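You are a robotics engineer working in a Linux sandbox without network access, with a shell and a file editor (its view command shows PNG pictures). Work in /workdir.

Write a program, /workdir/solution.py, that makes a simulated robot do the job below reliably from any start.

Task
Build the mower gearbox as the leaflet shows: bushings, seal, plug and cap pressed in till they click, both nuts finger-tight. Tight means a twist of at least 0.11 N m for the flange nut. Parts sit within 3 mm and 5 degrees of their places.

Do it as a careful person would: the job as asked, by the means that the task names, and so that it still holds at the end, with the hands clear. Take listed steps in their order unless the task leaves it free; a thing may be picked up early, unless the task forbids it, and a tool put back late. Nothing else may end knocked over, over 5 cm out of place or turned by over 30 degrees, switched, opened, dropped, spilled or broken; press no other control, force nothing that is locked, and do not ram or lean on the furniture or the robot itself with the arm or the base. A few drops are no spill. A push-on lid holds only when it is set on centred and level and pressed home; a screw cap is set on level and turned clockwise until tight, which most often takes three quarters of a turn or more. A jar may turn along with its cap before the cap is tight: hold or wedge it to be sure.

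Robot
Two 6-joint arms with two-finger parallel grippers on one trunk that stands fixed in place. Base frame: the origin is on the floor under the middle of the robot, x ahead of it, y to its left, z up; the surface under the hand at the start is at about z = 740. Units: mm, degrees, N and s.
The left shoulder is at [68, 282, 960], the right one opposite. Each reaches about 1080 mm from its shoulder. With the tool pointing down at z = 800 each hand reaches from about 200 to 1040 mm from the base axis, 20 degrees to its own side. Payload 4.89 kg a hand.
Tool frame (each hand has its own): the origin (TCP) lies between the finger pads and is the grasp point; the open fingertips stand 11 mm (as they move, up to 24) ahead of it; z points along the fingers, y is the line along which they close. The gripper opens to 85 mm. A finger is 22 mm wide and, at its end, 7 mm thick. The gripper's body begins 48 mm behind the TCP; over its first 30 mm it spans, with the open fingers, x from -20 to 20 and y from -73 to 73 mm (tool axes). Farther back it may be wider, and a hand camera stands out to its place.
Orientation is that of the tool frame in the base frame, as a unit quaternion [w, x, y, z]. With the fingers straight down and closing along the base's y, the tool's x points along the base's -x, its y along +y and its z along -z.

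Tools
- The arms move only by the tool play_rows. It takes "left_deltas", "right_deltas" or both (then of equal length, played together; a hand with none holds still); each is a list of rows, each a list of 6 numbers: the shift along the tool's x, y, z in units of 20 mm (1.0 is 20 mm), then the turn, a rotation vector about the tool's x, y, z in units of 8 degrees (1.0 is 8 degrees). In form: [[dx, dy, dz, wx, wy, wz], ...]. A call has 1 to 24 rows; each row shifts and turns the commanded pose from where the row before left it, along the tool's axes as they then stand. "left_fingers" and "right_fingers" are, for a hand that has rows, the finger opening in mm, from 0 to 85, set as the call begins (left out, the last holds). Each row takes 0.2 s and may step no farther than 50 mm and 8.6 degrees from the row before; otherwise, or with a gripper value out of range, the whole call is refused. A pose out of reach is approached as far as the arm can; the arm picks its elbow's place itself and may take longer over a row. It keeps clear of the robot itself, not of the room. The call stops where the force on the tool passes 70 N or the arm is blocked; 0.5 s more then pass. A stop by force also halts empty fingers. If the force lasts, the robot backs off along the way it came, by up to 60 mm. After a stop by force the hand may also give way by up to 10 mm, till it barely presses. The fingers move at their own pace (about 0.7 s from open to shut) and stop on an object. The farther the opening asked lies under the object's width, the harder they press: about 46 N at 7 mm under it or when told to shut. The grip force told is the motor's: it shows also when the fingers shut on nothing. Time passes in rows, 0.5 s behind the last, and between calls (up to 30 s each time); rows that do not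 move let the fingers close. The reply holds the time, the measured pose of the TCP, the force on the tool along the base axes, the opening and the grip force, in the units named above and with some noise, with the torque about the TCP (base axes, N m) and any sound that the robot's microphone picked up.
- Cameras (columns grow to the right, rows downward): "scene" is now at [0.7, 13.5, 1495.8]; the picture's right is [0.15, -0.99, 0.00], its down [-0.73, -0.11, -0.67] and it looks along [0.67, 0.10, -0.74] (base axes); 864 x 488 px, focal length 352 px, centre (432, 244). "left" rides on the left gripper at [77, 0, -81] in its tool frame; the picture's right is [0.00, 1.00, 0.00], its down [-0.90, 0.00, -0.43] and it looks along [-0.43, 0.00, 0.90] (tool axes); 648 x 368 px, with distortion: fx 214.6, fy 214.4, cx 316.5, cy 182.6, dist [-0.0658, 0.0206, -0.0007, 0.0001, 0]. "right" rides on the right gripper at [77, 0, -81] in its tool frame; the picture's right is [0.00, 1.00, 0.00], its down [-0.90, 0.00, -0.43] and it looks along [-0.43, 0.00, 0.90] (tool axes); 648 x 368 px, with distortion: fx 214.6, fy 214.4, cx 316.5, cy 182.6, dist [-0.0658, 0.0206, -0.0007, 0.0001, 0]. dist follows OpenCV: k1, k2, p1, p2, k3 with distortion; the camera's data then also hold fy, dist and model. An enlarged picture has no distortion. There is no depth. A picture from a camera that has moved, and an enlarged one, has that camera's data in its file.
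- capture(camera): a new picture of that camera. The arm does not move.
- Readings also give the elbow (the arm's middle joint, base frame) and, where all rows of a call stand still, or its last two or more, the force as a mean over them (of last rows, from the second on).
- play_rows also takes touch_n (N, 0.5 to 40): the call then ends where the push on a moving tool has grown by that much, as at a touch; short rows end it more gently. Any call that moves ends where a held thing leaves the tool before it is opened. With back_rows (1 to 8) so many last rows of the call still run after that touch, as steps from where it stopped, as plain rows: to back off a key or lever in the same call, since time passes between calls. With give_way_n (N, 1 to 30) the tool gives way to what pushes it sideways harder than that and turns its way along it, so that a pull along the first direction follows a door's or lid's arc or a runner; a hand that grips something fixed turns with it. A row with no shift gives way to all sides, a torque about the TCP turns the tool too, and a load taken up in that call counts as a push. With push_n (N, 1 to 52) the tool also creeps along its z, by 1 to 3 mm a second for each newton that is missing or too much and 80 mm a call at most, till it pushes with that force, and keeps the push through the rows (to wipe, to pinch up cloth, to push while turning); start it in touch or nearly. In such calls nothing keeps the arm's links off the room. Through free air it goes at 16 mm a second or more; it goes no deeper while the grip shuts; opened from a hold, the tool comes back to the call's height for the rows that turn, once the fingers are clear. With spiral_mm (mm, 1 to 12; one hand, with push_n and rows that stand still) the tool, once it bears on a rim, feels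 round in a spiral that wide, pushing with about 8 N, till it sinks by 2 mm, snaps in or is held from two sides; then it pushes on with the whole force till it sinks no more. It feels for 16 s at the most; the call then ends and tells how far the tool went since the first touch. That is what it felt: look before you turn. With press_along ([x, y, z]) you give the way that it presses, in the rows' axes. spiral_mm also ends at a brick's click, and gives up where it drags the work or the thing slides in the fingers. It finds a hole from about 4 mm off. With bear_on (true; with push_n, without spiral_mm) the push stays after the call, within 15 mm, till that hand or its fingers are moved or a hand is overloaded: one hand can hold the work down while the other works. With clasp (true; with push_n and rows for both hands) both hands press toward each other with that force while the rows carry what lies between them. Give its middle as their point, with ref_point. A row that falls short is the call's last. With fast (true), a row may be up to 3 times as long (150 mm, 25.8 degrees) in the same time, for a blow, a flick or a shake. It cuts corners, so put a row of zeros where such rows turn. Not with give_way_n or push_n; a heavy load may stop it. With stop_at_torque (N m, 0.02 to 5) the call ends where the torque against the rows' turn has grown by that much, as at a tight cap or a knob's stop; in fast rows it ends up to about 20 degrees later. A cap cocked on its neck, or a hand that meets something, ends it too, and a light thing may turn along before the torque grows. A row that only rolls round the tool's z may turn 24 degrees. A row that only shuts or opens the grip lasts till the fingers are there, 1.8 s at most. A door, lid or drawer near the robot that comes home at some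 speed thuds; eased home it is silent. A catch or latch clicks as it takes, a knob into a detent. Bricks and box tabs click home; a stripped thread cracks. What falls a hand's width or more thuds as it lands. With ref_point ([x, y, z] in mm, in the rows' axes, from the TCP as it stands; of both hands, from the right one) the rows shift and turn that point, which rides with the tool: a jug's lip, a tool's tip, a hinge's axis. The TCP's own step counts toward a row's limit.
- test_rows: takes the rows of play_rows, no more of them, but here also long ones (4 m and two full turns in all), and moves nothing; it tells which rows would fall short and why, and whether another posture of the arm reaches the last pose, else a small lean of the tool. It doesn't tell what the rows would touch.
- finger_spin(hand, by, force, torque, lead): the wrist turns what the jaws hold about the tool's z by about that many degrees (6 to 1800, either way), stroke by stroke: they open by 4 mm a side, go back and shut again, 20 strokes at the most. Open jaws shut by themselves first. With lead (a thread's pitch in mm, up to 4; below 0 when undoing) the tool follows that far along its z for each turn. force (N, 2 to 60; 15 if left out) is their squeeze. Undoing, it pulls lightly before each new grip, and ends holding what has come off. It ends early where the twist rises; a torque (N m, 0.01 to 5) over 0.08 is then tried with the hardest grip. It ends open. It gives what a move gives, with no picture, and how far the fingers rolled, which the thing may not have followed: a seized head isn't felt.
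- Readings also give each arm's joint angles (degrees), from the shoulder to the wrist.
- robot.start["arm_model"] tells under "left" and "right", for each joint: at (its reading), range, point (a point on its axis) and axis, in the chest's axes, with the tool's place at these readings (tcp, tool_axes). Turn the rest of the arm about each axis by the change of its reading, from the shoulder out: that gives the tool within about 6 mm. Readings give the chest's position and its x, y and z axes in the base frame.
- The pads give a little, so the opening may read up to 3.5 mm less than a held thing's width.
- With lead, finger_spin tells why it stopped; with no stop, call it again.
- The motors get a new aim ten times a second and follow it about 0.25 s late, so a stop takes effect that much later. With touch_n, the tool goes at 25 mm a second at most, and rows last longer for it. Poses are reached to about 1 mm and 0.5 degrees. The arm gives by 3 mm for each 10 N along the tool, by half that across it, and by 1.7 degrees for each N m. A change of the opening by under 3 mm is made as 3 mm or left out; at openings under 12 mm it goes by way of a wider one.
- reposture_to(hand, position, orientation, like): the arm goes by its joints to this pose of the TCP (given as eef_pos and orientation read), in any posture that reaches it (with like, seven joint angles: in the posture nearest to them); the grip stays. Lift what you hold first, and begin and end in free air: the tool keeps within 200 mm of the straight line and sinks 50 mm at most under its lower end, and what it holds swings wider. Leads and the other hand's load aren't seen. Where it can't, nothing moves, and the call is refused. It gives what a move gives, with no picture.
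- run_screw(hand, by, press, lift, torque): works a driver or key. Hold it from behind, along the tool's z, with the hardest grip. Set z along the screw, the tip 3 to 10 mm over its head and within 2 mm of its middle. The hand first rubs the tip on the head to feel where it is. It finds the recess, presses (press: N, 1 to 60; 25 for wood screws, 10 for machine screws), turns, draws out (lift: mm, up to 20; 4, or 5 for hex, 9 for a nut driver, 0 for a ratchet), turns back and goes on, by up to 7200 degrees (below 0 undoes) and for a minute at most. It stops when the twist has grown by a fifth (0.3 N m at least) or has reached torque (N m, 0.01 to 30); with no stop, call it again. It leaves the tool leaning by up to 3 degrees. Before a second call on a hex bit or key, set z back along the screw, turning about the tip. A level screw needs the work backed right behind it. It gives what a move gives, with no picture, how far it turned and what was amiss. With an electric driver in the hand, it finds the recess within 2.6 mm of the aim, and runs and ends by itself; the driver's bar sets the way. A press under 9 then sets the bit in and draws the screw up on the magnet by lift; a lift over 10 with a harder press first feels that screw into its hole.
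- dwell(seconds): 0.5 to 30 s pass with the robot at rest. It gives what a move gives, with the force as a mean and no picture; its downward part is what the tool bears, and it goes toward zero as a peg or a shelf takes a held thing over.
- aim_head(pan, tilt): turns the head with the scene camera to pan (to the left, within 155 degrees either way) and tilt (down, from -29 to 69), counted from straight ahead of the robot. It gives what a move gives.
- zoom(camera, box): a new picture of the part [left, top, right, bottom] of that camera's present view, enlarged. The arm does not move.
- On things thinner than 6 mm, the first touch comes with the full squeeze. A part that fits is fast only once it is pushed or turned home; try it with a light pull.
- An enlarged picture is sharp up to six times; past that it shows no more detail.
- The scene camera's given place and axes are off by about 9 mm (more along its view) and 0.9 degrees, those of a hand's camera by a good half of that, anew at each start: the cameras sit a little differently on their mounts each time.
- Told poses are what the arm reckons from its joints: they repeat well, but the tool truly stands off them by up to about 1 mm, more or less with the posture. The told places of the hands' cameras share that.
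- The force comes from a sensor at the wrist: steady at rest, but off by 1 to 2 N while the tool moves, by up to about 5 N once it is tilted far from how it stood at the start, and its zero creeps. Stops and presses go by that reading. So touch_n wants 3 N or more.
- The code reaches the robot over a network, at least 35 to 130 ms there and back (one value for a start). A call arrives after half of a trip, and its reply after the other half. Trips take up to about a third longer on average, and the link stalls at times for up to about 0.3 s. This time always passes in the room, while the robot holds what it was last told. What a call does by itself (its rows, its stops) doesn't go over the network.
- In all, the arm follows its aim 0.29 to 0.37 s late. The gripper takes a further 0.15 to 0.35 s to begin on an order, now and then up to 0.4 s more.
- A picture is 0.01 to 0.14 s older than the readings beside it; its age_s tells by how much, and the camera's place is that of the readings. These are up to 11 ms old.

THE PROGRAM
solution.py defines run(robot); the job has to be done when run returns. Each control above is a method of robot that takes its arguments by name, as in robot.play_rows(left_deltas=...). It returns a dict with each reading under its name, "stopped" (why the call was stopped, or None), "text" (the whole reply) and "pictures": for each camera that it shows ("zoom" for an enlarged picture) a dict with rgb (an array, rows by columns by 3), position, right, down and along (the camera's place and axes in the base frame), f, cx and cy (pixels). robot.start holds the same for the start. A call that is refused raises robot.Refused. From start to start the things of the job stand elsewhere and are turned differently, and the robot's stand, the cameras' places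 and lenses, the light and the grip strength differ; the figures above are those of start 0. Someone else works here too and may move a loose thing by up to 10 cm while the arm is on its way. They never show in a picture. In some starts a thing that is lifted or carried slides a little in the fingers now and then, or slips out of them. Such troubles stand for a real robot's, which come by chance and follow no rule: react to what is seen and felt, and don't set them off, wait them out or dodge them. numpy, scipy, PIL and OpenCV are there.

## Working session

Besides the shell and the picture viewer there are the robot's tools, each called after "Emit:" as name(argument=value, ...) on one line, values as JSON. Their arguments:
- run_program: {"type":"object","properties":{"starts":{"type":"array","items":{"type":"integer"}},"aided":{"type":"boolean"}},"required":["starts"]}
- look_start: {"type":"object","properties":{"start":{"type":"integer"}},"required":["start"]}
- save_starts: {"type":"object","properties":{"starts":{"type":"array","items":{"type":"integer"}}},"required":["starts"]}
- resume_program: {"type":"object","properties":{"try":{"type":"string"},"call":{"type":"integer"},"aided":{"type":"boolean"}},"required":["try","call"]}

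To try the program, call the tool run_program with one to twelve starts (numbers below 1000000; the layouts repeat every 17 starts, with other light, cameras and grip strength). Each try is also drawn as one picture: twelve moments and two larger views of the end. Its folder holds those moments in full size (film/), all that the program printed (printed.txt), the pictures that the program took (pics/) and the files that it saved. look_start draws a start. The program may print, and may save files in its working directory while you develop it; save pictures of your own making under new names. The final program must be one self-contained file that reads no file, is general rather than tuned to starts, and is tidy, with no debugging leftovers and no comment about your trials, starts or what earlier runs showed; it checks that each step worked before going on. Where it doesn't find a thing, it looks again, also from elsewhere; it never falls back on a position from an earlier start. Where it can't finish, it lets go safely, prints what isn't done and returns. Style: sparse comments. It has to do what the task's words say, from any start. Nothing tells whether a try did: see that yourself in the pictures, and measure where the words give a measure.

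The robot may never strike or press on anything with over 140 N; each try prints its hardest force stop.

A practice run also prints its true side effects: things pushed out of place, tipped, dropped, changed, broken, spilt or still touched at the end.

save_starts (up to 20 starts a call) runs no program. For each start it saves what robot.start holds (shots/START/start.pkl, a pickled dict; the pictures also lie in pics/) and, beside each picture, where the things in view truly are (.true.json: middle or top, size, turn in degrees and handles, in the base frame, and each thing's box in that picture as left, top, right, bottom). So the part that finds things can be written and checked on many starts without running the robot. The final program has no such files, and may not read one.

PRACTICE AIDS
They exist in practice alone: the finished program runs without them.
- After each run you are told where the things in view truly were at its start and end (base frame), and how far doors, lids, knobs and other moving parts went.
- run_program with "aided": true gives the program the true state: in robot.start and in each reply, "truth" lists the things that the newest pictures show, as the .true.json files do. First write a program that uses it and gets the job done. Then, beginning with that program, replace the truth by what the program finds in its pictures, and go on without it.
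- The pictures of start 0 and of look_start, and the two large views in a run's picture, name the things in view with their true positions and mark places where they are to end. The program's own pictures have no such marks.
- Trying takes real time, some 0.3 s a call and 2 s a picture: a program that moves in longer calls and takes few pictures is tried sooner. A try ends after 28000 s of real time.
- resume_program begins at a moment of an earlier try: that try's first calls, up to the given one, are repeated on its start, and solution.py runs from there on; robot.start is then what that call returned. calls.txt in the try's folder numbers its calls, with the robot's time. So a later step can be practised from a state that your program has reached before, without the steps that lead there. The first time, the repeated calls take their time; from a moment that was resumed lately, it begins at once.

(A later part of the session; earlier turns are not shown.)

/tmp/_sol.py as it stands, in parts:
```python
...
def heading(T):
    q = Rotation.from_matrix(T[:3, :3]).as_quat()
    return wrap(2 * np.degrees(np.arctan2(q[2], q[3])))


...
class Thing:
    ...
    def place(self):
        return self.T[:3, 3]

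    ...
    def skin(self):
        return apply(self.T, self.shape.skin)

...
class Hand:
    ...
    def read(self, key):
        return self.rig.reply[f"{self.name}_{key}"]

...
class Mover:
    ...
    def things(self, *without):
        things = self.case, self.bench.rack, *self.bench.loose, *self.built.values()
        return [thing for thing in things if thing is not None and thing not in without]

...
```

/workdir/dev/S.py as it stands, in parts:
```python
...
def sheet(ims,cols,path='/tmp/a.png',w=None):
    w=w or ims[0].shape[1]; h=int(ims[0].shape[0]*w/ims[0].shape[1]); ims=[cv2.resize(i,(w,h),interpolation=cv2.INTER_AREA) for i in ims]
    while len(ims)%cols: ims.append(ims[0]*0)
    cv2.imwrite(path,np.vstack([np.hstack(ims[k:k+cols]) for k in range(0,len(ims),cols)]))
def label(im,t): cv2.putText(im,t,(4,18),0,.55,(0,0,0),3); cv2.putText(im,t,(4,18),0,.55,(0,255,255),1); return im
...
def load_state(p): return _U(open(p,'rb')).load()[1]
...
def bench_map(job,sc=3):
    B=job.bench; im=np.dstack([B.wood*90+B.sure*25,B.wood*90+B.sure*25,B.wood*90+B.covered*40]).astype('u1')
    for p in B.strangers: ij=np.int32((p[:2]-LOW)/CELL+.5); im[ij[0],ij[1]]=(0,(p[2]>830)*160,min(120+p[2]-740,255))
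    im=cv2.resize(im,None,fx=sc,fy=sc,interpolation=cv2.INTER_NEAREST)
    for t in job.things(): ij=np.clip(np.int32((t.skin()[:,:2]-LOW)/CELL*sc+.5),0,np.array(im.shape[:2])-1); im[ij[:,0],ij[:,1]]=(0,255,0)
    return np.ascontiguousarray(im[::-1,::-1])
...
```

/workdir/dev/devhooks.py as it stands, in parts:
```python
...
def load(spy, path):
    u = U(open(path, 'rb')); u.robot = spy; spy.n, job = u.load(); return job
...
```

```bash
cd /workdir/dev; cat src/70_job.py; cat tail_run.py; cat tail_inject.py; cat devhooks.py; cat build.py
```

```text
# ---------------------------------------------------------------- the gearbox

# Where a part's foot ends up in the case. Then heights over that place: where it can first touch,
# under which it is surely in, and where teeth or flats that do not match would stop it.
Seat = namedtuple("Seat", "shape x y z entry inside mesh", defaults=(None,))
LEAFLET = [
    *(Seat(BUSHING, x, 0, 4.3, 7.7, 5.3) for x in BORES),
    Seat(INPUT, BORES[0], 0, 3.5, 12.5, 2.5),
    Seat(IDLER, BORES[1], 0, 3.5, 12.5, 2.5),
    Seat(CLUSTER, BORES[1], 0, 16, 42.5, 2.5, 10.7),
    Seat(OUTPUT, BORES[2], 0, 3.5, 19.5, 2.5, 19.5),
    *(Seat(DOWEL, x, y, 13, 11, 2.5) for x, y in DOWEL_HOLES),
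    Seat(COVER, 0, 0, 24, 47, 2.5),
    *(Seat(NUT, x, y, 57, 14, 9.3) for x, y in STUDS),
    Seat(PLUG, BORES[1], 0, 61, 8, 5),
    Seat(SEAL, BORES[2], 0, 69, 22.2, 16),
    Seat(PULLEY, BORES[0], 0, 69, 25.8, 2.5, 13.5),
    Seat(CAP, BORES[0], 0, 84.5, 10.3, 6),
]
PRESSED = (BUSHING, PLUG, SEAL, CAP)
MATES = {CLUSTER: INPUT, OUTPUT: CLUSTER, PULLEY: INPUT}
TWIST, LEAD, THREAD = 0.17, 1.25, 7.4
ATTEMPTS = 12


class Builder(Handler):
    def __init__(self, robot):
        super().__init__(robot)
        self.done = []

    def seat_pose(self, seat, yaw=0.0):
        return self.case.T @ move(seat.x, seat.y, seat.z) @ turn(z=yaw)

    def mate(self, seat):
        return next((other for other in self.built if other.shape is MATES.get(seat.shape)), None)

    def phase(self, seat):
        """A turn in the case that lets a part go on, and after how many degrees the next one comes."""
        if seat.shape not in MATES:
            return 0, 360 if seat.shape is COVER else 15
        mate = heading(inv(self.case.T) @ self.built[self.mate(seat)].T)
        return (mate, 60) if seat.shape is PULLEY else ((180 - wrap(mate, 30) * 12) / 26, 360 / 26)

    def seatings(self, hand, seat, hold):
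        """The turns in the case with which this hand can fit the part, the best first."""
        cloud, found = self.cloud(self.case.place), []
        first, every = self.phase(seat)
        for yaw in first + np.arange(0, 359, every):
            T = self.seat_pose(seat, yaw) @ inv(hold)
            if hand.reaches(T) and hand.reaches(above(T, CRUISE - seat.z), -10):
                room = clearance(above(T, 3), min(GRIPS[seat.shape].width + 9, 85), cloud)
                across = abs(wrap(heading(T @ DOWN) - heading(self.case.T), 180))
                found.append((min(room, 8) - across / 30 - abs(hand.roll(T)) / 60, room, yaw))
        return [yaw for _, room, yaw in sorted(found, reverse=True) if room > 0.5]

    def bring_case(self):
        """Moves the case to where the hands can work on it, if it stands too awkwardly."""
        if not self.holder():
            places = np.array([self.case.place, *self.places_for(self.case)[:1]])
            burden = self.burden(places)
            note("burden", burden, places)
            if burden[0] < burden[-1] + 2.5:
                return
            self.take_to_move([self.case])
        self.put_down(self.holder())

    def fetch(self, seat):
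        """Takes up a part for the seat, if possible so that the same hand can fit it."""
        if not any(thing.shape is seat.shape for thing in self.bench.loose):
            self.look_again(True)
        things = [thing for thing in self.bench.loose if thing.shape is seat.shape]
        if not things:
            raise Trouble(f"the {seat.shape.name} was not found")
        for thing in things:
            if thing.shape in KIT:
                self.set_right(thing)
        things.sort(key=lambda thing: norm(thing.place - self.case.place))
        for pitch, thing in product(PITCHES, things):
            for plan in self.grasps(thing, pitch, GRIPS[seat.shape]):
                if self.seatings(plan.hand, seat, planned_hold(plan)):
                    return self.take(plan)
        return self.take_to_move(things)

    def supply(self, seat):
        """A hand that holds a part so that it can fit it; a part that is held badly is put down and taken anew."""
        for _ in range(3):
            if not self.holder():
                self.fetch(seat)
            hand = self.holder()
            if hand.grasp is GRIPS[seat.shape] and hand.misses < 2 and self.seatings(hand, seat, hand.hold):
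                return hand
            self.put_down(hand)
        raise Trouble(f"the {seat.shape.name} cannot be brought to its place")

    def hover(self, hand, T):
        """A pose at the height of this one from which the camera sees the gearbox past the load."""
        eye, middle, poses = (T @ hand.mount)[:3, 3], apply(self.case.T, (0, 0, 24)), []
        sideways = sorted((135, -135), key=lambda y: hand.stretch(T @ move(y=-y)))
        for slant, aside in product((12, 18, 5), sideways if hand.load.shape is COVER else [0]):
            ray = (T @ turn(y=-slant))[:3, 2]
            seen = eye + ray * (middle[2] - eye[2]) / ray[2] + aside * T[:3, 1]
            poses.append(move(*(middle - seen)[:2]) @ T)
        return next((P for P in poses if hand.reaches(P, -10) and self.leeway(hand, [T, P]) > 10), T)

    def work_in(self, hand, seat, goal):
        """Lowers the load into its seat, feeling for the hole and the teeth; returns the height that is left."""
        left, twists = hand.lower(goal, 6 if seat.shape in (NUT, SEAL) else 8), [0.5, -0.25, 0.5]
        while left > seat.inside:
            if seat.mesh and abs(left - seat.mesh) < 3.5:
                if not twists:
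                    break
                goal = goal @ hand.hold @ turn(z=twists.pop(0) * self.phase(seat)[1]) @ inv(hand.hold)
                hand.go((above(hand.aim, 5), 5), (above(goal, left + 5), 5))
                left = hand.lower(goal, 8)
                continue
            before = left
            for options in (dict(count=5), dict(spiral_mm=3)):
                if left > max(before - 1.5, seat.inside):
                    hand.press(12, **options)
                    left = hand.pose[2, 3] - goal[2, 3]
                    note("spiral" if "spiral_mm" in options else "push", left, gap(goal, hand.pose))
            goal = move(*hand.pose[:2, 3] - goal[:2, 3]) @ goal
            if left > before - 1.5:
                break
        return left

    def insert(self, hand, seat):
        yaw = self.seatings(hand, seat, hand.hold)[0]

        def seated(height=0.0):
            return above(self.seat_pose(seat, yaw) @ inv(hand.hold), height)

        self.travel(hand, self.hover(hand, seated(CRUISE - seat.z)))
        hand.misses += 1
        self.measure_load(hand)
        self.measure_gearbox(hand)
        if not any(abs(wrap(other - yaw)) < 1 for other in self.seatings(hand, seat, hand.hold)):
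            raise Trouble(f"the {seat.shape.name} cannot be fitted as it is held")
        self.travel(hand, seated(seat.entry + 18))
        self.measure_load(hand)
        hand.go((seated(seat.entry + 14), 6), (seated(seat.entry + 4), 6))
        left = self.work_in(hand, seat, seated())
        if not -4.5 < left <= seat.inside:
            raise Trouble(f"the {seat.shape.name} did not go in")
        self.shift_gearbox(move(*(hand.load.place - self.seat_pose(seat)[:3, 3])[:2]) @ self.casting().T)
        thing = self.built[seat] = self.release(hand)
        thing.T = above(self.seat_pose(seat, heading(inv(self.case.T) @ thing.T)), THREAD * (seat.shape is NUT))

    def upright(self, hand, thing, height, opening, yaws):
        """The fingers straight down on a fitted part's axis, turned as little as room allows."""
        cloud, point = self.cloud(thing.place, thing), apply(thing.T, (0, 0, height + fingertip(opening)))
        poses = [tool(point, yaw) for yaw in sorted(yaws, key=lambda yaw: abs(wrap(yaw - heading(hand.aim @ DOWN))))]
        poses = [T for T in poses if hand.reaches(T, -8)]
        if not poses:
            raise Trouble(f"the {thing.shape.name} is out of reach")
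        return max(poses, key=lambda T: min(clearance(T, opening, cloud), 1))

    def press_home(self, seat):
        """Presses with the fingertips, for the seal astride its shaft, till the part clicks."""
        thing, opening = self.built[seat], 12.5 * (seat.shape is SEAL)
        hand = self.hand_for(thing.place)
        top = self.upright(hand, thing, seat.shape.height, opening, heading(hand.aim @ DOWN) + np.arange(0, 360, 15))
        self.travel(hand, above(top, seat.inside + 4))
        hand.grip(opening)
        hand.lower(top, 4)
        for force, count in ((50, 12), (52, 20)):
            hand.press(force, count)
            left = hand.pose[2, 3] - top[2, 3]
            note("press", seat.shape.name, left, self.rig.clicked)
            if self.rig.clicked:
                break
        if self.rig.play({hand: hand.rows([(above(top, 8), 10), None])}, 2 * opening):
            hand.aim = hand.pose
        hand.settle()
        if not self.rig.clicked:
            raise Trouble(f"the {seat.shape.name} did not click")

    def tighten(self, seat):
        """Runs the nut down, the fingers following it, till the wrist feels the twist."""
        nut, grip, stopped = self.built[seat], GRIPS[NUT], None
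        hand = self.hand_for(nut.place)
        pose = self.upright(hand, nut, grip.tip + 0.5, grip.width, heading(nut.T) + np.arange(0, 360, 60))
        self.travel(hand, pose, grip.width + 9)
        over, bottom = pose[2, 3] - nut.place[2], self.seat_pose(seat)[2, 3]
        for _ in range(11):
            nut.T = above(nut.T, -min(LEAD * 300 / 360, nut.place[2] - bottom))
            reply = self.rig.call("finger_spin", hand=hand.name, by=300, force=20, torque=TWIST, lead=LEAD)
            stopped = reply["stopped"]
            hand.aim = hand.pose
            note("spin", nut.place[2] - bottom, nut.place[2] + over - hand.pose[2, 3], [k for k in reply if k[:4] not in ("left", "righ")])
            if stopped:
                break
            if abs(nut.place[2] + over - hand.aim[2, 3]) > 1:
                hand.go(above(hand.aim, nut.place[2] + over - hand.aim[2, 3]))
        hand.grip(grip.width + 9)
        if "torque asked" not in (stopped or "") or nut.place[2] > bottom + 2.5:
            raise Trouble("the nut did not come tight")
        nut.T = self.seat_pose(seat)

    def check(self, seat):
        """Sees that a part is in its place and how it is turned there."""
        thing = self.built[seat]
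        hand = self.hand_for(thing.place)
        for aside in (0, 80):
            self.look_at(hand, apply(thing.T, (0, 0, seat.shape.height)), heading(hand.aim @ DOWN) + aside, 180, 0, 18)
            self.measure_gearbox(hand)
            seen, view, others = Thing(seat.shape, thing.T), hand.snap(thing.skin(), 6), self.things(thing)
            fit(seen, [view], (0.6, 0.6, 1, 0.1, 0.1, 3), (2, 1.5, 1), others)
            support = fit_best(seen, view, phases(seen), (0.6, 0.6, 1, 0.1, 0.1, 3), (1, 0.7, 0.5, 0.3), others)
            note("verify", seat.shape.name, support, gap(thing.T, seen.T))
            show("verify", view, [seen], others)
            if support > 0.42 and norm(seen.place - thing.place) < 3:
                thing.T = thing.T @ turn(z=heading(inv(thing.T) @ seen.T))
                return
        if seat not in self.done:
            del self.built[seat]
            self.bench.loose += [thing] * (seat.shape is COVER)
            raise self.lost(thing)

    def install(self, seat):
        if seat in self.built:
            self.check(seat)
        else:
            if self.mate(seat) and not self.holder():
                self.check(self.mate(seat))
            hand = self.supply(seat)
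            self.rig.clicked = False
            self.insert(hand, seat)
        if seat.shape in PRESSED:
            self.press_home(seat)
        elif seat.shape is NUT:
            self.tighten(seat)
        else:
            self.check(seat)
        self.done.append(seat)

    def recover(self, looks):
        """Takes up the state that a failed step has left; returns how often it has looked round by now."""
        for hand in self.hands:
            hand.aim = hand.pose
            if not hand.load and not self.parked(hand):
                hand.grip(hand.opening + 6)
        hand = self.holder()
        if hand and not self.still_held(hand):
            thing, hand.load = hand.load, None
            note("dropped", thing.shape.name, thing.place)
            seat = next((seat for seat in LEAFLET if seat not in self.done), LEAFLET[-1])
            if thing.shape is seat.shape and lean(thing.T) < 5 and norm((thing.T - self.seat_pose(seat))[:2, 3]) < 6:
                self.built[seat], thing.T = thing, self.seat_pose(seat, heading(inv(self.case.T) @ thing.T))
            else:
                thing.T = move(*thing.middle[:2], hand.camera.bench) @ turn(z=heading(thing.T))
                self.bench.loose += [thing] * (thing.shape is COVER)
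                self.doubt = thing
        if self.doubt is None:
            return looks
        self.look_again(looks % 2 == 1)
        return looks + 1

    def still_held(self, hand):
        if hand.opening < hand.width - 4:
            return False
        try:
            self.measure_load(hand)
        except Trouble:
            return hand.opening > hand.width - 1
        return True

    def persist(self, step, *arguments):
        """Repeats a step till it has worked."""
        looks = 0
        for attempt in range(ATTEMPTS):
            try:
                if attempt:
                    looks = self.recover(looks)
                return step(*arguments)
            except Trouble as trouble:
                note("TROUBLE", trouble)
                if attempt == ATTEMPTS - 1:
                    raise

    def withdraw(self):
        """Puts down what is still held, if need be on whatever is under it, and takes the hands away."""
        hand = self.holder()
        if hand:
            with suppress(Trouble):
                self.put_down(hand)
            if hand.load:
                hand.lower(above(hand.pose, BENCH - hand.lowest(hand.pose)), 5, 0, 5)
                self.release(hand)
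        for hand in self.hands:
            self.park(hand)


def run(robot):
    builder = Builder(robot)
    try:
        builder.persist(builder.explore)
        builder.persist(builder.bring_case)
        for seat in LEAFLET:
            builder.persist(builder.install, seat)
        print("The gearbox is built.")
    except Trouble as trouble:
        print(f"Stopped: {trouble}. Not done:", ", ".join(seat.shape.name for seat in LEAFLET if seat not in builder.done))
    try:
        builder.persist(builder.withdraw)
    except Trouble as trouble:
        print(f"The hands are not clear: {trouble}.")
RESUME, LAST = None, 99
_Builder = Builder
def run(robot):
    import resource
    spy = Spy(robot); first = -1
    if RESUME: job = load(spy, RESUME[0]); first = RESUME[1]
    else: job = Builder(spy); job.persist(job.explore)
    try:
        if first < 0: save(job, -1); job.persist(job.bring_case)
        for k, seat in enumerate(LEAFLET):
            if k < first: continue
            save(job, k); note('mem', resource.getrusage(0).ru_maxrss // 1024, 'cpu', time.process_time())
            if k == LAST: return
            job.persist(job.install, seat)
        print('The gearbox is built.')
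    except Trouble as t: print('Stopped', len(job.done), t)
    except Exception: print(traceback.format_exc()); note(traceback.format_exc()); return
    try: job.persist(job.withdraw)
    except Trouble as t: print('not clear', t)
    print('troubles:', [l.strip()[8:70] for l in open('log.txt') if 'TROUBLE' in l][:10])

NAME = {CASE: 'gear case', COVER: 'gear cover', BUSHING: 'bronze bushing', INPUT: 'input shaft', IDLER: 'idler shaft', CLUSTER: 'cluster gear', OUTPUT: 'output gear', DOWEL: 'dowel pin', NUT: 'flange nut', PLUG: 'vent plug', SEAL: 'oil seal', PULLEY: 'drive pulley', CAP: 'push cap'}
def truths(job): t = job.rig.robot.truth or []; return t['things'] if isinstance(t, dict) else t
_examine = Finder.examine
def examine(job, thing):
    ok = _examine(job, thing)
    LOG.write(f"EXAM {thing.shape.name} {ok} lean={lean(thing.T):.0f} {thing.middle} true={[(t['centre'], t['tilt']) for t in truths(job) if t['name'] == NAME[thing.shape] and norm(thing.middle[:2] - t['centre'][:2]) < 60]}\n")
    return ok
Finder.examine = examine
_strays = Bench.strays
def strays(B, views, shapes, known):
    for v in views[:2] * (len(views) < 5): show('wide', v, [], known)
    return _strays(B, views, shapes, known)
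Bench.strays = strays
_recover = Builder.recover
def recover(job, looks):
    try: return _recover(job, looks)
    finally: LOG.write(f"TRUTH {[(t['name'], t['centre'], t['tilt']) for t in truths(job) if t.get('tilt', 0) > 4 and t['name'] in NAME.values()]}\n")
Builder.recover = recover
_go = Rig.go
INJ = dict(rng=None, n=0)
def go(rig, paths, fingers=None):
    hand = next((h for h in paths if h.load), None)
    if INJ['rng'] is None: INJ['rng'] = np.random.default_rng(int(abs(rig.robot.start['left_eef_pos'][0]) * 10) + SEED)
    rng = INJ['rng']
    if hand and len(paths) == 1 and hand.load.shape is not CASE and hand.grasp is GRIPS[hand.load.shape] and INJ['n'] < MOST:
        aim = hand.aim; rows = hand.rows([*paths[hand], None]); lifting = hand.lowest(aim) < BENCH + 40
        if len(rows) > 5 and rng.random() < CHANCE * (1 if lifting else 0.15) * WEIGHT.get(hand.load.shape, 1):
            k = int(rng.integers(1, min(len(rows) - 3, 14))); w = hand.opening; INJ['n'] += 1
            if not rig.play({hand: rows[:k]}):
                load, hand.load = hand.load, None
                rig.play({hand: (rows[k:k + 4] + [STILL] * 3)[:5]}, min(w + 14, 85)); hand.aim = hand.pose; hand.grip(max(hand.grasp.width - 10, 0)); hand.load = load
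                load.T = hand.pose @ hand.hold
                LOG.write(f"DROP {load.shape.name} at {load.middle}\n")
            raise Trouble('injected slip')
        hand.aim = aim
    _go(rig, paths, fingers)
Rig.go = go
Builder.tighten = lambda job, seat: job.hand_for(job.case.place).grip(30)
SEED, CHANCE, MOST, WEIGHT = 0, 0.25, 6, {BUSHING: 0.5, SEAL: 2, PULLEY: 1.5, CAP: 1.5, DOWEL: 0.7}

import pickle, time, os, traceback
np.set_printoptions(suppress=True, precision=2, linewidth=250)
LOG = open('log.txt', 'w', buffering=1)
def note(*a):
    LOG.write('      ' + ' '.join('%.2f' % x if isinstance(x, (float, np.floating)) else str(x) for x in a) + '\n')
class Spy:
    def __init__(s, robot, n=0): s.r, s.n, s.start, s.Refused, s.t0 = robot, n, robot.start, robot.Refused, time.time(); s.truth = robot.start.get('truth')
    def __getattr__(s, name):
        def f(**k):
            s.n += 1; r = getattr(s.r, name)(**k); s.truth = r.get('truth', s.truth)
            if name not in ('zoom', 'capture'):
                o = ' '.join(f"{a}={len(b) if a.endswith('deltas') else round(b, 1) if isinstance(b, float) else b}" for a, b in k.items()).replace('_deltas', '')
                hs = [h for h in ('left', 'right') if h + '_deltas' in k or k.get('hand') == h]
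                st = ' '.join(f"{r[h + '_eef_pos']} F{r[h + '_ft_force']} w{r[h + '_gripper_width']}" for h in hs)
                extra = [l for l in r['text'].split('\n') if not l.startswith(('time', 'left_', 'right_', 'left joints', 'right joints', 'chest', 'head pan'))]
                LOG.write(f"#{s.n} t={r.get('time')} r={time.time()-s.t0:.0f} {name.replace('play_rows', '')} {o} {st} {' | '.join(extra).replace('the force on the tool changed by as much as was asked; the commanded pose now lies on the row' + chr(39) + 's line, as far along as the tool got', 'TOUCH')}\n")
            return r
        return f
class P(pickle.Pickler):
    def persistent_id(s, o):
        if isinstance(o, Spy): return 'robot'
        if isinstance(o, (type, Shape, Grip)):
            for k, v in globals().items():
                if v is o: return k
class U(pickle.Unpickler):
    def persistent_load(s, k): return s.robot if k == 'robot' else globals()[k]
def save(job, tag):
    n = job.rig.robot.n
    P(open(f'state_{tag}.pkl', 'wb')).dump((n, job)); LOG.write(f'=== state {tag} at call {n}\n')
def load(spy, path):
    u = U(open(path, 'rb')); u.robot = spy; spy.n, job = u.load(); return job
def show(tag, view, things, others=()):
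    """dev: overlay picture and everything needed to refit offline"""
    os.makedirs('v', exist_ok=True); n = len(os.listdir('v')) // 2
    im = np.ascontiguousarray(view.rgb[..., ::-1]).copy(); raw = cv2.imencode('.png', im)[1]
    for t in things:
        for q in view.trace(t, others)[1]: cv2.circle(im, tuple((q * 16).astype(int).tolist()), 10, (0, 255, 0), -1, cv2.LINE_AA, 4)
    cv2.imwrite(f'v/{n:03d}_{tag}.jpg', im)
    P(open(f'v/{n:03d}_{tag}.pkl', 'wb')).dump(dict(png=raw, told=view.told, K=view.K, camera=view.camera, blockers=view.blockers, things=list(things), others=list(others)))
    note('view', n, tag)

CENTRES = [(576,249),(770,197),(855,-20),(608,101),(688,-42),(695,50),(425,143),(637,73),(865,212),(700,-37),(914,2),(527,94),(694,74),(534,37),(825,48),(584,-87),(656,57)]
def layout(robot):
    t = robot.start.get('truth') or []; t = t['things'] if isinstance(t, dict) else t
    for x in t:
        if x['name'] == 'gear case': return int(norm(np.subtract(CENTRES, x['centre'][:2]), axis=1).argmin())
import sys,glob
def source(*tails):
    s=''.join(open(f).read() for f in sorted(glob.glob('/workdir/dev/src/*.py')))
    return s+''.join(('\n'+t+'\n') if '=' in t else open('/workdir/dev/'+t+'.py').read() for t in tails)
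if __name__=='__main__':
    s=source(*sys.argv[1:]); compile(s,'solution.py','exec')
    open('/workdir/solution.py','w').write(s); print(len(s.splitlines()),'lines')
```

```bash
cd /workdir; ls; ls runs | tail -14; ls shots | head -50 | tr '\n' ' '; cat dev/S.py; grep -n "1030\|F\[-[2-9][0-9]" runs/021_start60/log.txt | cut -c1-260 | head; python3 - <<'E'
import json,glob
for s in range(17):
    fs=glob.glob(f'/workdir/shots/{s}/pics/*scene.true.json')
    if not fs: continue
    t=json.load(open(fs[0])); t=t['things'] if isinstance(t,dict) else t
    if s==0: print([x['name'] for x in t])
    kit=[x for x in t if x['name'] in ('gear case','gear cover','bronze bushing','input shaft','idler shaft','cluster gear','output gear','dowel pin','flange nut','vent plug','oil seal','drive pulley','push cap') or 'rack' in x['name']]
    print(s,'kit x',min(x['centre'][0] for x in kit),max(x['centre'][0] for x in kit),[(x['name'],x['centre'],x.get('size')) for x in t if x not in kit])
E
```

```text
dev
pics
runs
shots
solution.py
start0
020_start34
020_start40
021_start51
021_start52
021_start53
021_start54
021_start55
021_start56
021_start57
021_start58
021_start59
021_start60
021_start61
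021_start62
0 1 10 11 12 13 14 15 16 2 3 4 5 6 7 8 9 import sys,pickle,glob,json,time; sys.path.insert(0,'/workdir/dev')
from build import source
open('/tmp/_sol.py','w').write(source())
exec(compile(source(),'/tmp/_sol.py','exec'))
np.set_printoptions(suppress=True,precision=2,linewidth=200)
def draw(view,things,others=(),sc=1,col=(0,255,0),im=None):
    if im is None: im=cv2.resize(view.rgb[...,::-1],None,fx=sc,fy=sc,interpolation=cv2.INTER_CUBIC).copy()
    for t in things:
        for q in view.trace(t,others)[1]: cv2.circle(im,tuple((((q+.5)*sc-.5)*16).astype(int).tolist()),12,col,-1,cv2.LINE_AA,4)
    return im
def sheet(ims,cols,path='/tmp/a.png',w=None):
    w=w or ims[0].shape[1]; h=int(ims[0].shape[0]*w/ims[0].shape[1]); ims=[cv2.resize(i,(w,h),interpolation=cv2.INTER_AREA) for i in ims]
    while len(ims)%cols: ims.append(ims[0]*0)
    cv2.imwrite(path,np.vstack([np.hstack(ims[k:k+cols]) for k in range(0,len(ims),cols)]))
def label(im,t): cv2.putText(im,t,(4,18),0,.55,(0,0,0),3); cv2.putText(im,t,(4,18),0,.55,(0,255,255),1); return im
NAMES={'gear case':CASE,'gear cover':COVER,'bronze bushing':BUSHING,'input shaft':INPUT,'idler shaft':IDLER,'cluster gear':CLUSTER,'output gear':OUTPUT,'dowel pin':DOWEL,'flange nut':NUT,'vent plug':PLUG,'oil seal':SEAL,'drive pulley':PULLEY,'push cap':CAP}
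def truth(start):
    out=[]
    for f in glob.glob(f'/workdir/shots/{start%17}/pics/*.true.json'):
        for t in json.load(open(f))['things']:
            if not any(o['name']==t['name'] and o['centre']==t['centre'] for o in out): out.append(t)
    return out
def view_of(r,fix,w=85): return View(r,fix,[Thing(Shape('g',[],boxes=gripper_boxes(w)[3:]),r['tcp'])])
def load_survey(d):
    o=pickle.load(open(d+'/survey.pkl','rb')); fix={h:Camera() for h in ('left','right')}; V={}; info={}
    for h in fix:
        n,T,raws=o[h+'_cal']; sh={'case':CASE,'cover':COVER}[n]; vs=[view_of(r,fix[h]) for r in raws]; th=Thing(sh,T)
        q=calibrate(th,vs)
        info[h]=(th,q,vs); V[h]=[view_of(r,fix[h]) for r in o['tiles'][h]]
    return o,fix,V,info
class _U(pickle.Unpickler):
    def persistent_load(s,k): return None if k=='robot' else globals()[k]
    def find_class(s,m,n): return globals()[n] if n in globals() and not m.startswith(('numpy','builtins')) else super().find_class(m,n)
def load_state(p): return _U(open(p,'rb')).load()[1]
def note(*a): print("   ",*["%.2f"%x if isinstance(x,(float,np.floating)) else x for x in a])
def bench_map(job,sc=3):
    B=job.bench; im=np.dstack([B.wood*90+B.sure*25,B.wood*90+B.sure*25,B.wood*90+B.covered*40]).astype('u1')
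    for p in B.strangers: ij=np.int32((p[:2]-LOW)/CELL+.5); im[ij[0],ij[1]]=(0,(p[2]>830)*160,min(120+p[2]-740,255))
    im=cv2.resize(im,None,fx=sc,fy=sc,interpolation=cv2.INTER_NEAREST)
    for t in job.things(): ij=np.clip(np.int32((t.skin()[:,:2]-LOW)/CELL*sc+.5),0,np.array(im.shape[:2])-1); im[ij[:,0],ij[:,1]]=(0,255,0)
    return np.ascontiguousarray(im[::-1,::-1])
def pic(f):
    j=json.load(open(f+'.json')); j['rgb']=cv2.imread(f+'.png')[...,::-1].copy(); return j
MOUNT=move(77,0,-81); MOUNT[:3,:3]=np.c_[[0,1,0],[-0.9011,0,-0.4336],[-0.4336,0,0.9011]]
def view_file(f,cam,w=85):
    p=pic(f); return View(p,cam,[Thing(Shape('g',[],boxes=gripper_boxes(w)[3:]),told_pose(p)@inv(MOUNT))])
def zooms(d): return [f[:-4] for f in sorted(glob.glob(d+'/pics/*_zoom.png'))]
def scan_views(d):
    z=zooms(d)[:16]; cams=[Camera(),Camera()]
    return [[view_file(f,cams[k]) for f in z[k::2]] for k in (0,1)]
def show(*a): pass
def load_view(f):
    d=_U(open(f,'rb')).load(); T=d['told']; K=d['K']
    p=dict(rgb=cv2.imdecode(d['png'],1)[...,::-1].copy(),position=T[:3,3],right=T[:3,0],down=T[:3,1],along=T[:3,2],f=K[0,0],cx=K[0,2],cy=K[1,2])
    return View(p,d['camera'],d['blockers']),d['things'],d['others']
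585:#352 t=645.6 r=2929  left=16 [1028.4, 292.2, 905.6] F[-48.1, -17.8, -9.0] w16.8 
587:#353 t=647.1 r=2933  left=2 left_fingers=22.8 [1027.4, 293.1, 905.1] F[-50.6, -16.2, -9.1] w20.4 
637:#398 t=727.9 r=3241  left=7 right=7 [931.9, 213.6, 1030.9] F[0.2, 0.0, 0.2] w28.8 [940.6, -331.9, 1037.8] F[0.8, 0.7, -1.0] w5.2 
856:#569 t=1067.2 r=4455  left=7 right=7 [932.5, 213.8, 1030.4] F[0.3, -0.1, -0.4] w64.8 [939.0, -331.9, 1037.6] F[1.0, 0.8, -1.0] w35.2 
['gear case', 'input shaft', 'idler shaft', 'cluster gear', 'output gear', 'dowel pin', 'dowel pin', 'gear cover', 'drive pulley', 'bronze bushing', 'bronze bushing', 'bronze bushing', 'flange nut', 'flange nut', 'oil seal', 'vent plug']
0 kit x 502.0 826.0 []
1 kit x 612.0 940.0 []
2 kit x 522.0 985.0 []
3 kit x 608.0 925.0 []
4 kit x 465.0 889.0 []
5 kit x 463.0 876.0 []
6 kit x 425.0 787.0 []
7 kit x 501.0 843.0 []
8 kit x 586.0 993.0 []
9 kit x 429.0 790.0 []
10 kit x 619.0 1060.0 []
11 kit x 470.0 825.0 []
12 kit x 582.0 998.0 []
13 kit x 522.0 807.0 []
14 kit x 555.0 937.0 []
15 kit x 562.0 913.0 []
16 kit x 495.0 839.0 []
```

```bash
cd /workdir; sed -n 575,590p runs/021_start60/log.txt | cut -c1-330; cat > /tmp/w1.py <<'E'
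exec(open('/workdir/dev/S.py').read())
import os
ims=[]
for s in range(51,63):
    job=load_state(f'/workdir/runs/021_start{s}/state_-1.pkl'); B=job.bench
    rear=max(t.skin()[:,0].max() for t in job.things()); front=min(t.skin()[:,0].min() for t in job.things())
    print(s,s%17,'rack',B.rack.place[:2],heading(B.rack.T).round(),'rear',round(rear),'front',round(front))
    im=bench_map(job,1); ims.append(label(im,str(s)))
sheet(ims,4)
a=[cv2.imread(glob.glob(f'/workdir/runs/021_start{s}/pics/*scene.png')[0]) if glob.glob(f'/workdir/runs/021_start{s}/pics/*scene.png') else cv2.imread(glob.glob(f'/workdir/shots/{s%17}/pics/*scene.png')[0]) for s in (60,57,61,53)]
sheet(a,2,'/tmp/b.png',760)
E
python3 /tmp/w1.py
```

```text
      stray [746. -80.] 0.61 True 0.39 1.07 68.00 0.44
      stray [718. -44.] 0.57 True 0.57 0.80 0.00 0.41
      stray [714.  -4.] 0.51 True 0.46 1.01 3.16 0.44
      stray [762. -64.] 0.36 True 0.27 1.91 68.00 -0.12
      stray [ 730. -120.] 0.34 True 0.39 3.04 68.00 -0.32
      stray [ 738. -100.] 0.32 True 0.38 3.05 68.00 -0.35
      stray [726. -76.] 0.24 True 0.43 1.06 90.00 0.24
      stray [738. -52.] 0.22 True 0.45 1.01 68.00 0.26
#349 t=637.5 r=2909  right=7 [399.9, -519.9, 1010.4] F[-0.3, -0.1, -0.6] w5.2 
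#350 t=641.4 r=2918  left=15 [1027.4, 335.5, 902.3] F[-13.6, 4.7, 0.1] w18.8 
#352 t=645.6 r=2929  left=16 [1028.4, 292.2, 905.6] F[-48.1, -17.8, -9.0] w16.8 
      TROUBLE a move ended early: ['left']
#353 t=647.1 r=2933  left=2 left_fingers=22.8 [1027.4, 293.1, 905.1] F[-50.6, -16.2, -9.1] w20.4 
TRUTH [('vent plug', [303.0, -79.0, 748.0], 90)]
#354 t=651.3 r=2943  left=17 [403.8, 506.6, 1012.0] F[0.6, -0.3, 0.0] w22.8 
      TROUBLE a move ended early: ['left']
51 0 rack [800.27 364.67] 0.0 rear 883 front 453
52 1 rack [850.04 364.36] 0.0 rear 954 front 569
53 2 rack [850.4  214.69] -0.0 rear 996 front 511
54 3 rack [850.47 364.88] 0.0 rear 930 front 519
55 4 rack [800.31 213.85] -0.0 rear 917 front 456
56 5 rack [799.46 264.51] -0.0 rear 887 front 448
57 6 rack [700.23 315.06] 0.0 rear 801 front 352
58 7 rack [750.24 314.96] 0.0 rear 897 front 473
59 8 rack [899.53 364.39] -0.0 rear 1004 front 574
60 9 rack [699.78 214.56] -0.0 rear 794 front 400
61 10 rack [900.27 216.07] -0.0 rear 1072 front 528
62 11 rack [750.75 265.06] -0.0 rear 836 front 442
```

View /tmp/a.png

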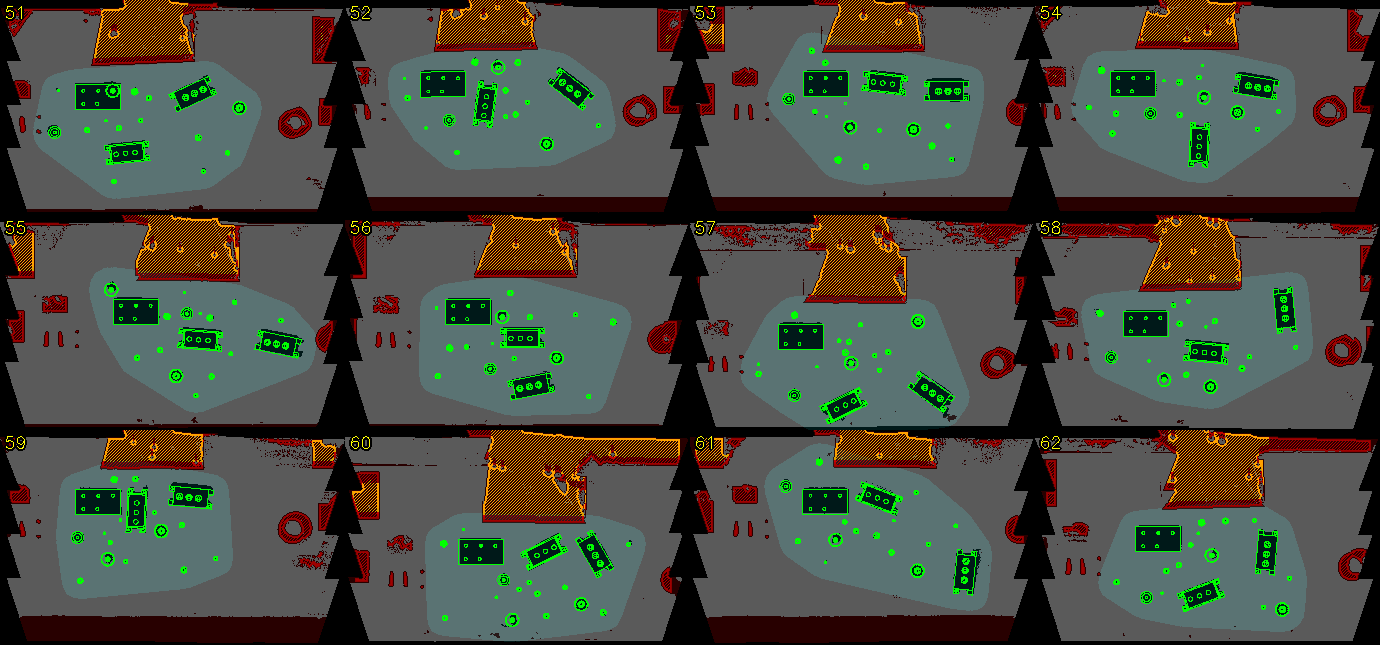

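View /tmp/b.png

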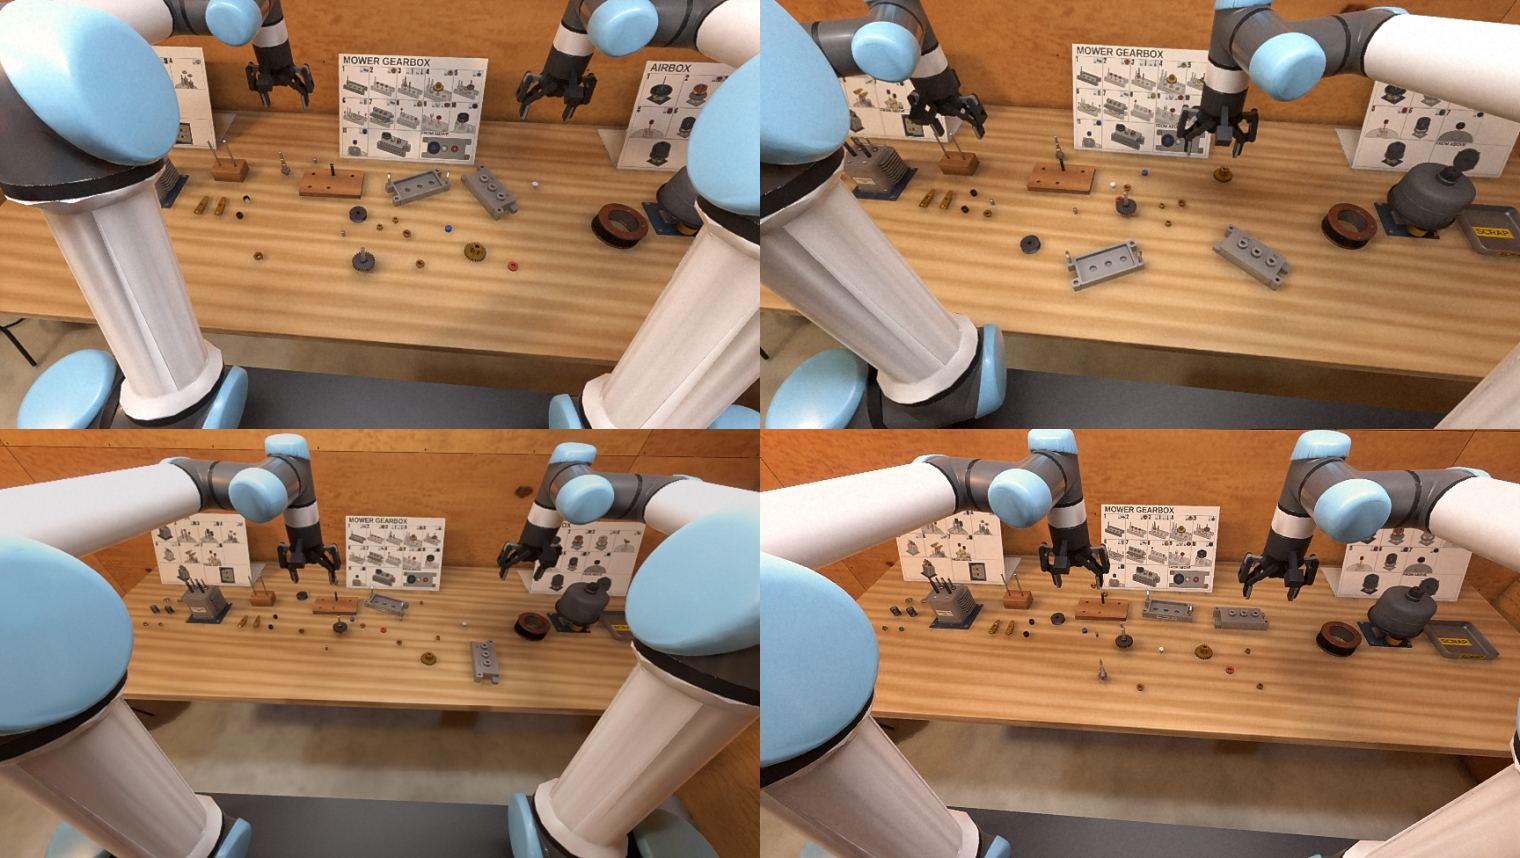

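```bash
cd /workdir; cat /tmp/c7.py; echo ------; cat /tmp/c6.py; echo ------; cat /tmp/t6.py; echo -----; cat dev/sub.py; cat dev/ev.sh
```

```text
exec(open('/workdir/dev/S.py').read())
V=[load_view('runs/021_start59/v/%03d_wide.pkl'%f) for f in (72,73)]; others=V[0][2]; raw=[v[0] for v in V]
vs=[v.without(others,[]) for v in raw]; ims=[]
for views in (vs,raw):
  for H in ((12,24),(16,)):
    s,t=make_out_lie(CLUSTER,views,np.array([694,176,740.]),H); print(s,t.middle,lean(t.T),off_colour(t,views),[len(v.trace(t)[0]) for v in views],[v.support(t) for v in views])
    u=np.int32(views[0].project(t.middle)); im=draw(views[0],[t],(),4); x,y=np.maximum(u*4-230,0); ims.append(im[y:y+460,x:x+460])
sheet(ims,4,w=450)
print(vs[0].tint(apply(t.T,ring(19,0)[:5,:3])),vs[0].tint(apply(t.T,ring(19,8)[:5,:3])))
------
exec(open('/workdir/dev/S.py').read())
import sys
fs=sorted(glob.glob('runs/021_start*/v/*_case.pkl'))[int(sys.argv[1])::2]; n=0; t0=time.process_time()
for f in fs:
    v,(t,),o=load_view(f); s0=v.support(t,o)
    if s0>0.88: continue
    a=Thing(t.shape,t.T); n+=1
    s=fit_best(a,v,[[a.T@move(x,y)@turn(z=w)] for x,y,w in [(0,0,0),(4,0,0),(-4,0,0)]+[(0,y,w) for y in (-3.5,3.5) for w in (-2.5,0,2.5)]],(2,2,0.4,0.005,0.005,3),(2.5,2,1.5,1,0.7),o)
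    g=gap(t.T,a.T)
    if norm(g[:2])>0.5 or abs(g[5])>0.4: print(f[5:],t.shape.name,'%.2f %.2f'%(s0,s),g)
print(n,time.process_time()-t0)
------
import sys; sys.path.insert(0,'/workdir/dev')
from falls import *
import S,os
F=falls(); sel=[int(a) for a in sys.argv[1:] if a.isdigit()]
POSES=pickle.load(open('/tmp/poses.pkl','rb')) if os.path.exists('/tmp/poses.pkl') else {}
class R:
    def __init__(s,n): s.start=pickle.load(open(f'/workdir/shots/{n%17}/start.pkl','rb'))
OUT=[]
S.note=lambda *a:0
class J(Builder):
    def seize(s,hand,thing,T,grip,opening):
        hand.load,hand.grasp,hand.hold=thing,grip,inv(T)@thing.T; s.bench.loose.remove(thing); hand.aim=T
        ax=abs(hand.hold[1,2]); OUT.append(f"{hand.name[0]} p{-gap(turn(z=heading(T@DOWN))@DOWN,T)[4]*-1:.0f} w{grip.width:.0f}+{opening-grip.width:.0f} z{grip.tip:.0f} ay{ax:.1f}")
    def put_down(s,hand):
        thing=hand.load; T=s.landing(hand,thing,hand.hold,hand.grasp.width,s.places_for(thing))
        if T is None: raise Trouble('no landing')
        G=T@inv(hand.hold); hov=hand.camera.bench-hand.lowest(G); L=lean(T); sh=thing.shape
        if sh in REVERSIBLE: L=min(L,180-L)
        OUT.append(f"-> p{gap(turn(z=heading(G@DOWN))@DOWN,G)[4]:.0f} lean{L:.0f} hov{hov:.1f} |")
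        hand.load=None; s.bench.loose.append(thing); m=apply(T,(0,0,sh.height/2))
        if L<=1.4*STEADY.get(sh,1.5): thing.T=move(*m[:2],740)
        else: thing.T=move(*m[:2],740)@turn(z=bearing(T[:,2]))@resting(sh,min(RESTS[sh],key=lambda r:abs(r-L)))
    def pinch(s,th):
        if '-d' in sys.argv:
            cloud=s.cloud(th.middle,th); print('at',th.middle,round(lean(th.T)),round(bearing(th.T[:,2])),'near',round(norm(cloud-th.middle,axis=1).min()))
            L=sorted([(f-way_costs(th.shape,inv(T)@th.T,g.width)[1].min(),T,g) for f,T,g in pinches(th)],key=lambda h:-h[0]); seen=set()
            for m,T,g in L:
                key=round(gap(turn(z=heading(T@DOWN))@DOWN,T)[4]),round(heading(T@DOWN))
                if key in seen or len(seen)>5: continue
                seen.add(key); print('   ',round(m,1),key,[(int(h.reaches(T)),int(h.reaches(above(T,110),-12)),round(h.roll(T)),round(h.stretch(T)),round(float(h.room(T,32,cloud)))) for h in s.hands])
        return super().pinch(th)
    def take_to_move(s,things): raise Trouble('would move '+things[0].shape.name)
for k,f in enumerate(F):
    if not f['near'] or (sel and k not in sel) or ('-e' in sys.argv and k%2) or ('-o' in sys.argv and not k%2): continue
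    vs=[load_view(p) for p in f['near']]; others=vs[0][2]; vs=[v[0] for v in vs]; tr=f['true']; c=np.array(tr['centre'],float)
    if k not in POSES: POSES[k]=above(make_out_lie(f['shape'],vs,c,(0,8,16,24) if k==21 else (0,))[1].T,740-vs[0].camera.bench); pickle.dump(POSES,open('/tmp/poses.pkl','wb'))
    if '-p' in sys.argv: continue
    old=load_state(f['dir']+'/state_-1.pkl'); job=J(R(int(f['dir'].split('start')[1]))); job.bench=old.bench; job.case=old.case
    G=scan_views(f['dir'])
    for g,h in zip(G,old.hands):
        for v in g: v.camera=h.camera
    job.bench.learn_clutter(sum(G,[]),job.things())
    th=Thing(f['shape'],POSES[k]); job.bench.loose=[t for t in others if t.shape not in (CASE,RACK)]+[th]
    OUT.clear(); t0=time.time()
    try: job.set_right(th)
    except Trouble as t: OUT.append('<<<< '+str(t))
    print(k,f['name'][:6],tr['tilt'],*OUT,'%.0fs'%(time.time()-t0),flush=True)
-----
def sub(p,*pairs):
    p='/workdir/dev/src/'+p if '/' not in p else p
    s=open(p).read()
    for a,b in pairs:
        assert s.count(a)==1,(p,a,s.count(a)); s=s.replace(a,b)
    open(p,'w').write(s)
def between(p,a,b,new):
    p='/workdir/dev/src/'+p if '/' not in p else p
    s=open(p).read(); assert s.count(a)==1,(p,a,s.count(a)); i=s.index(a); j=s.index(b,i+1) if b else len(s)
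    open(p,'w').write(s[:i]+new+s[j:])
#!/bin/bash
grep -E "DROP|dropped|TRUTH \[\(|EXAM|TROUBLE|pinch|put down|=== state|gone|large|plan |second|inspect [a-z]|examine [a-z]|stock" $1/log.txt | sed -e 's/np.float[0-9]*(\([-0-9]*\.[0-9]\)[0-9e-]*)/\1/g' -e 's/, every=0, phase=0//; s/, squeeze=10//' | cut -c1-${2:-190}
```

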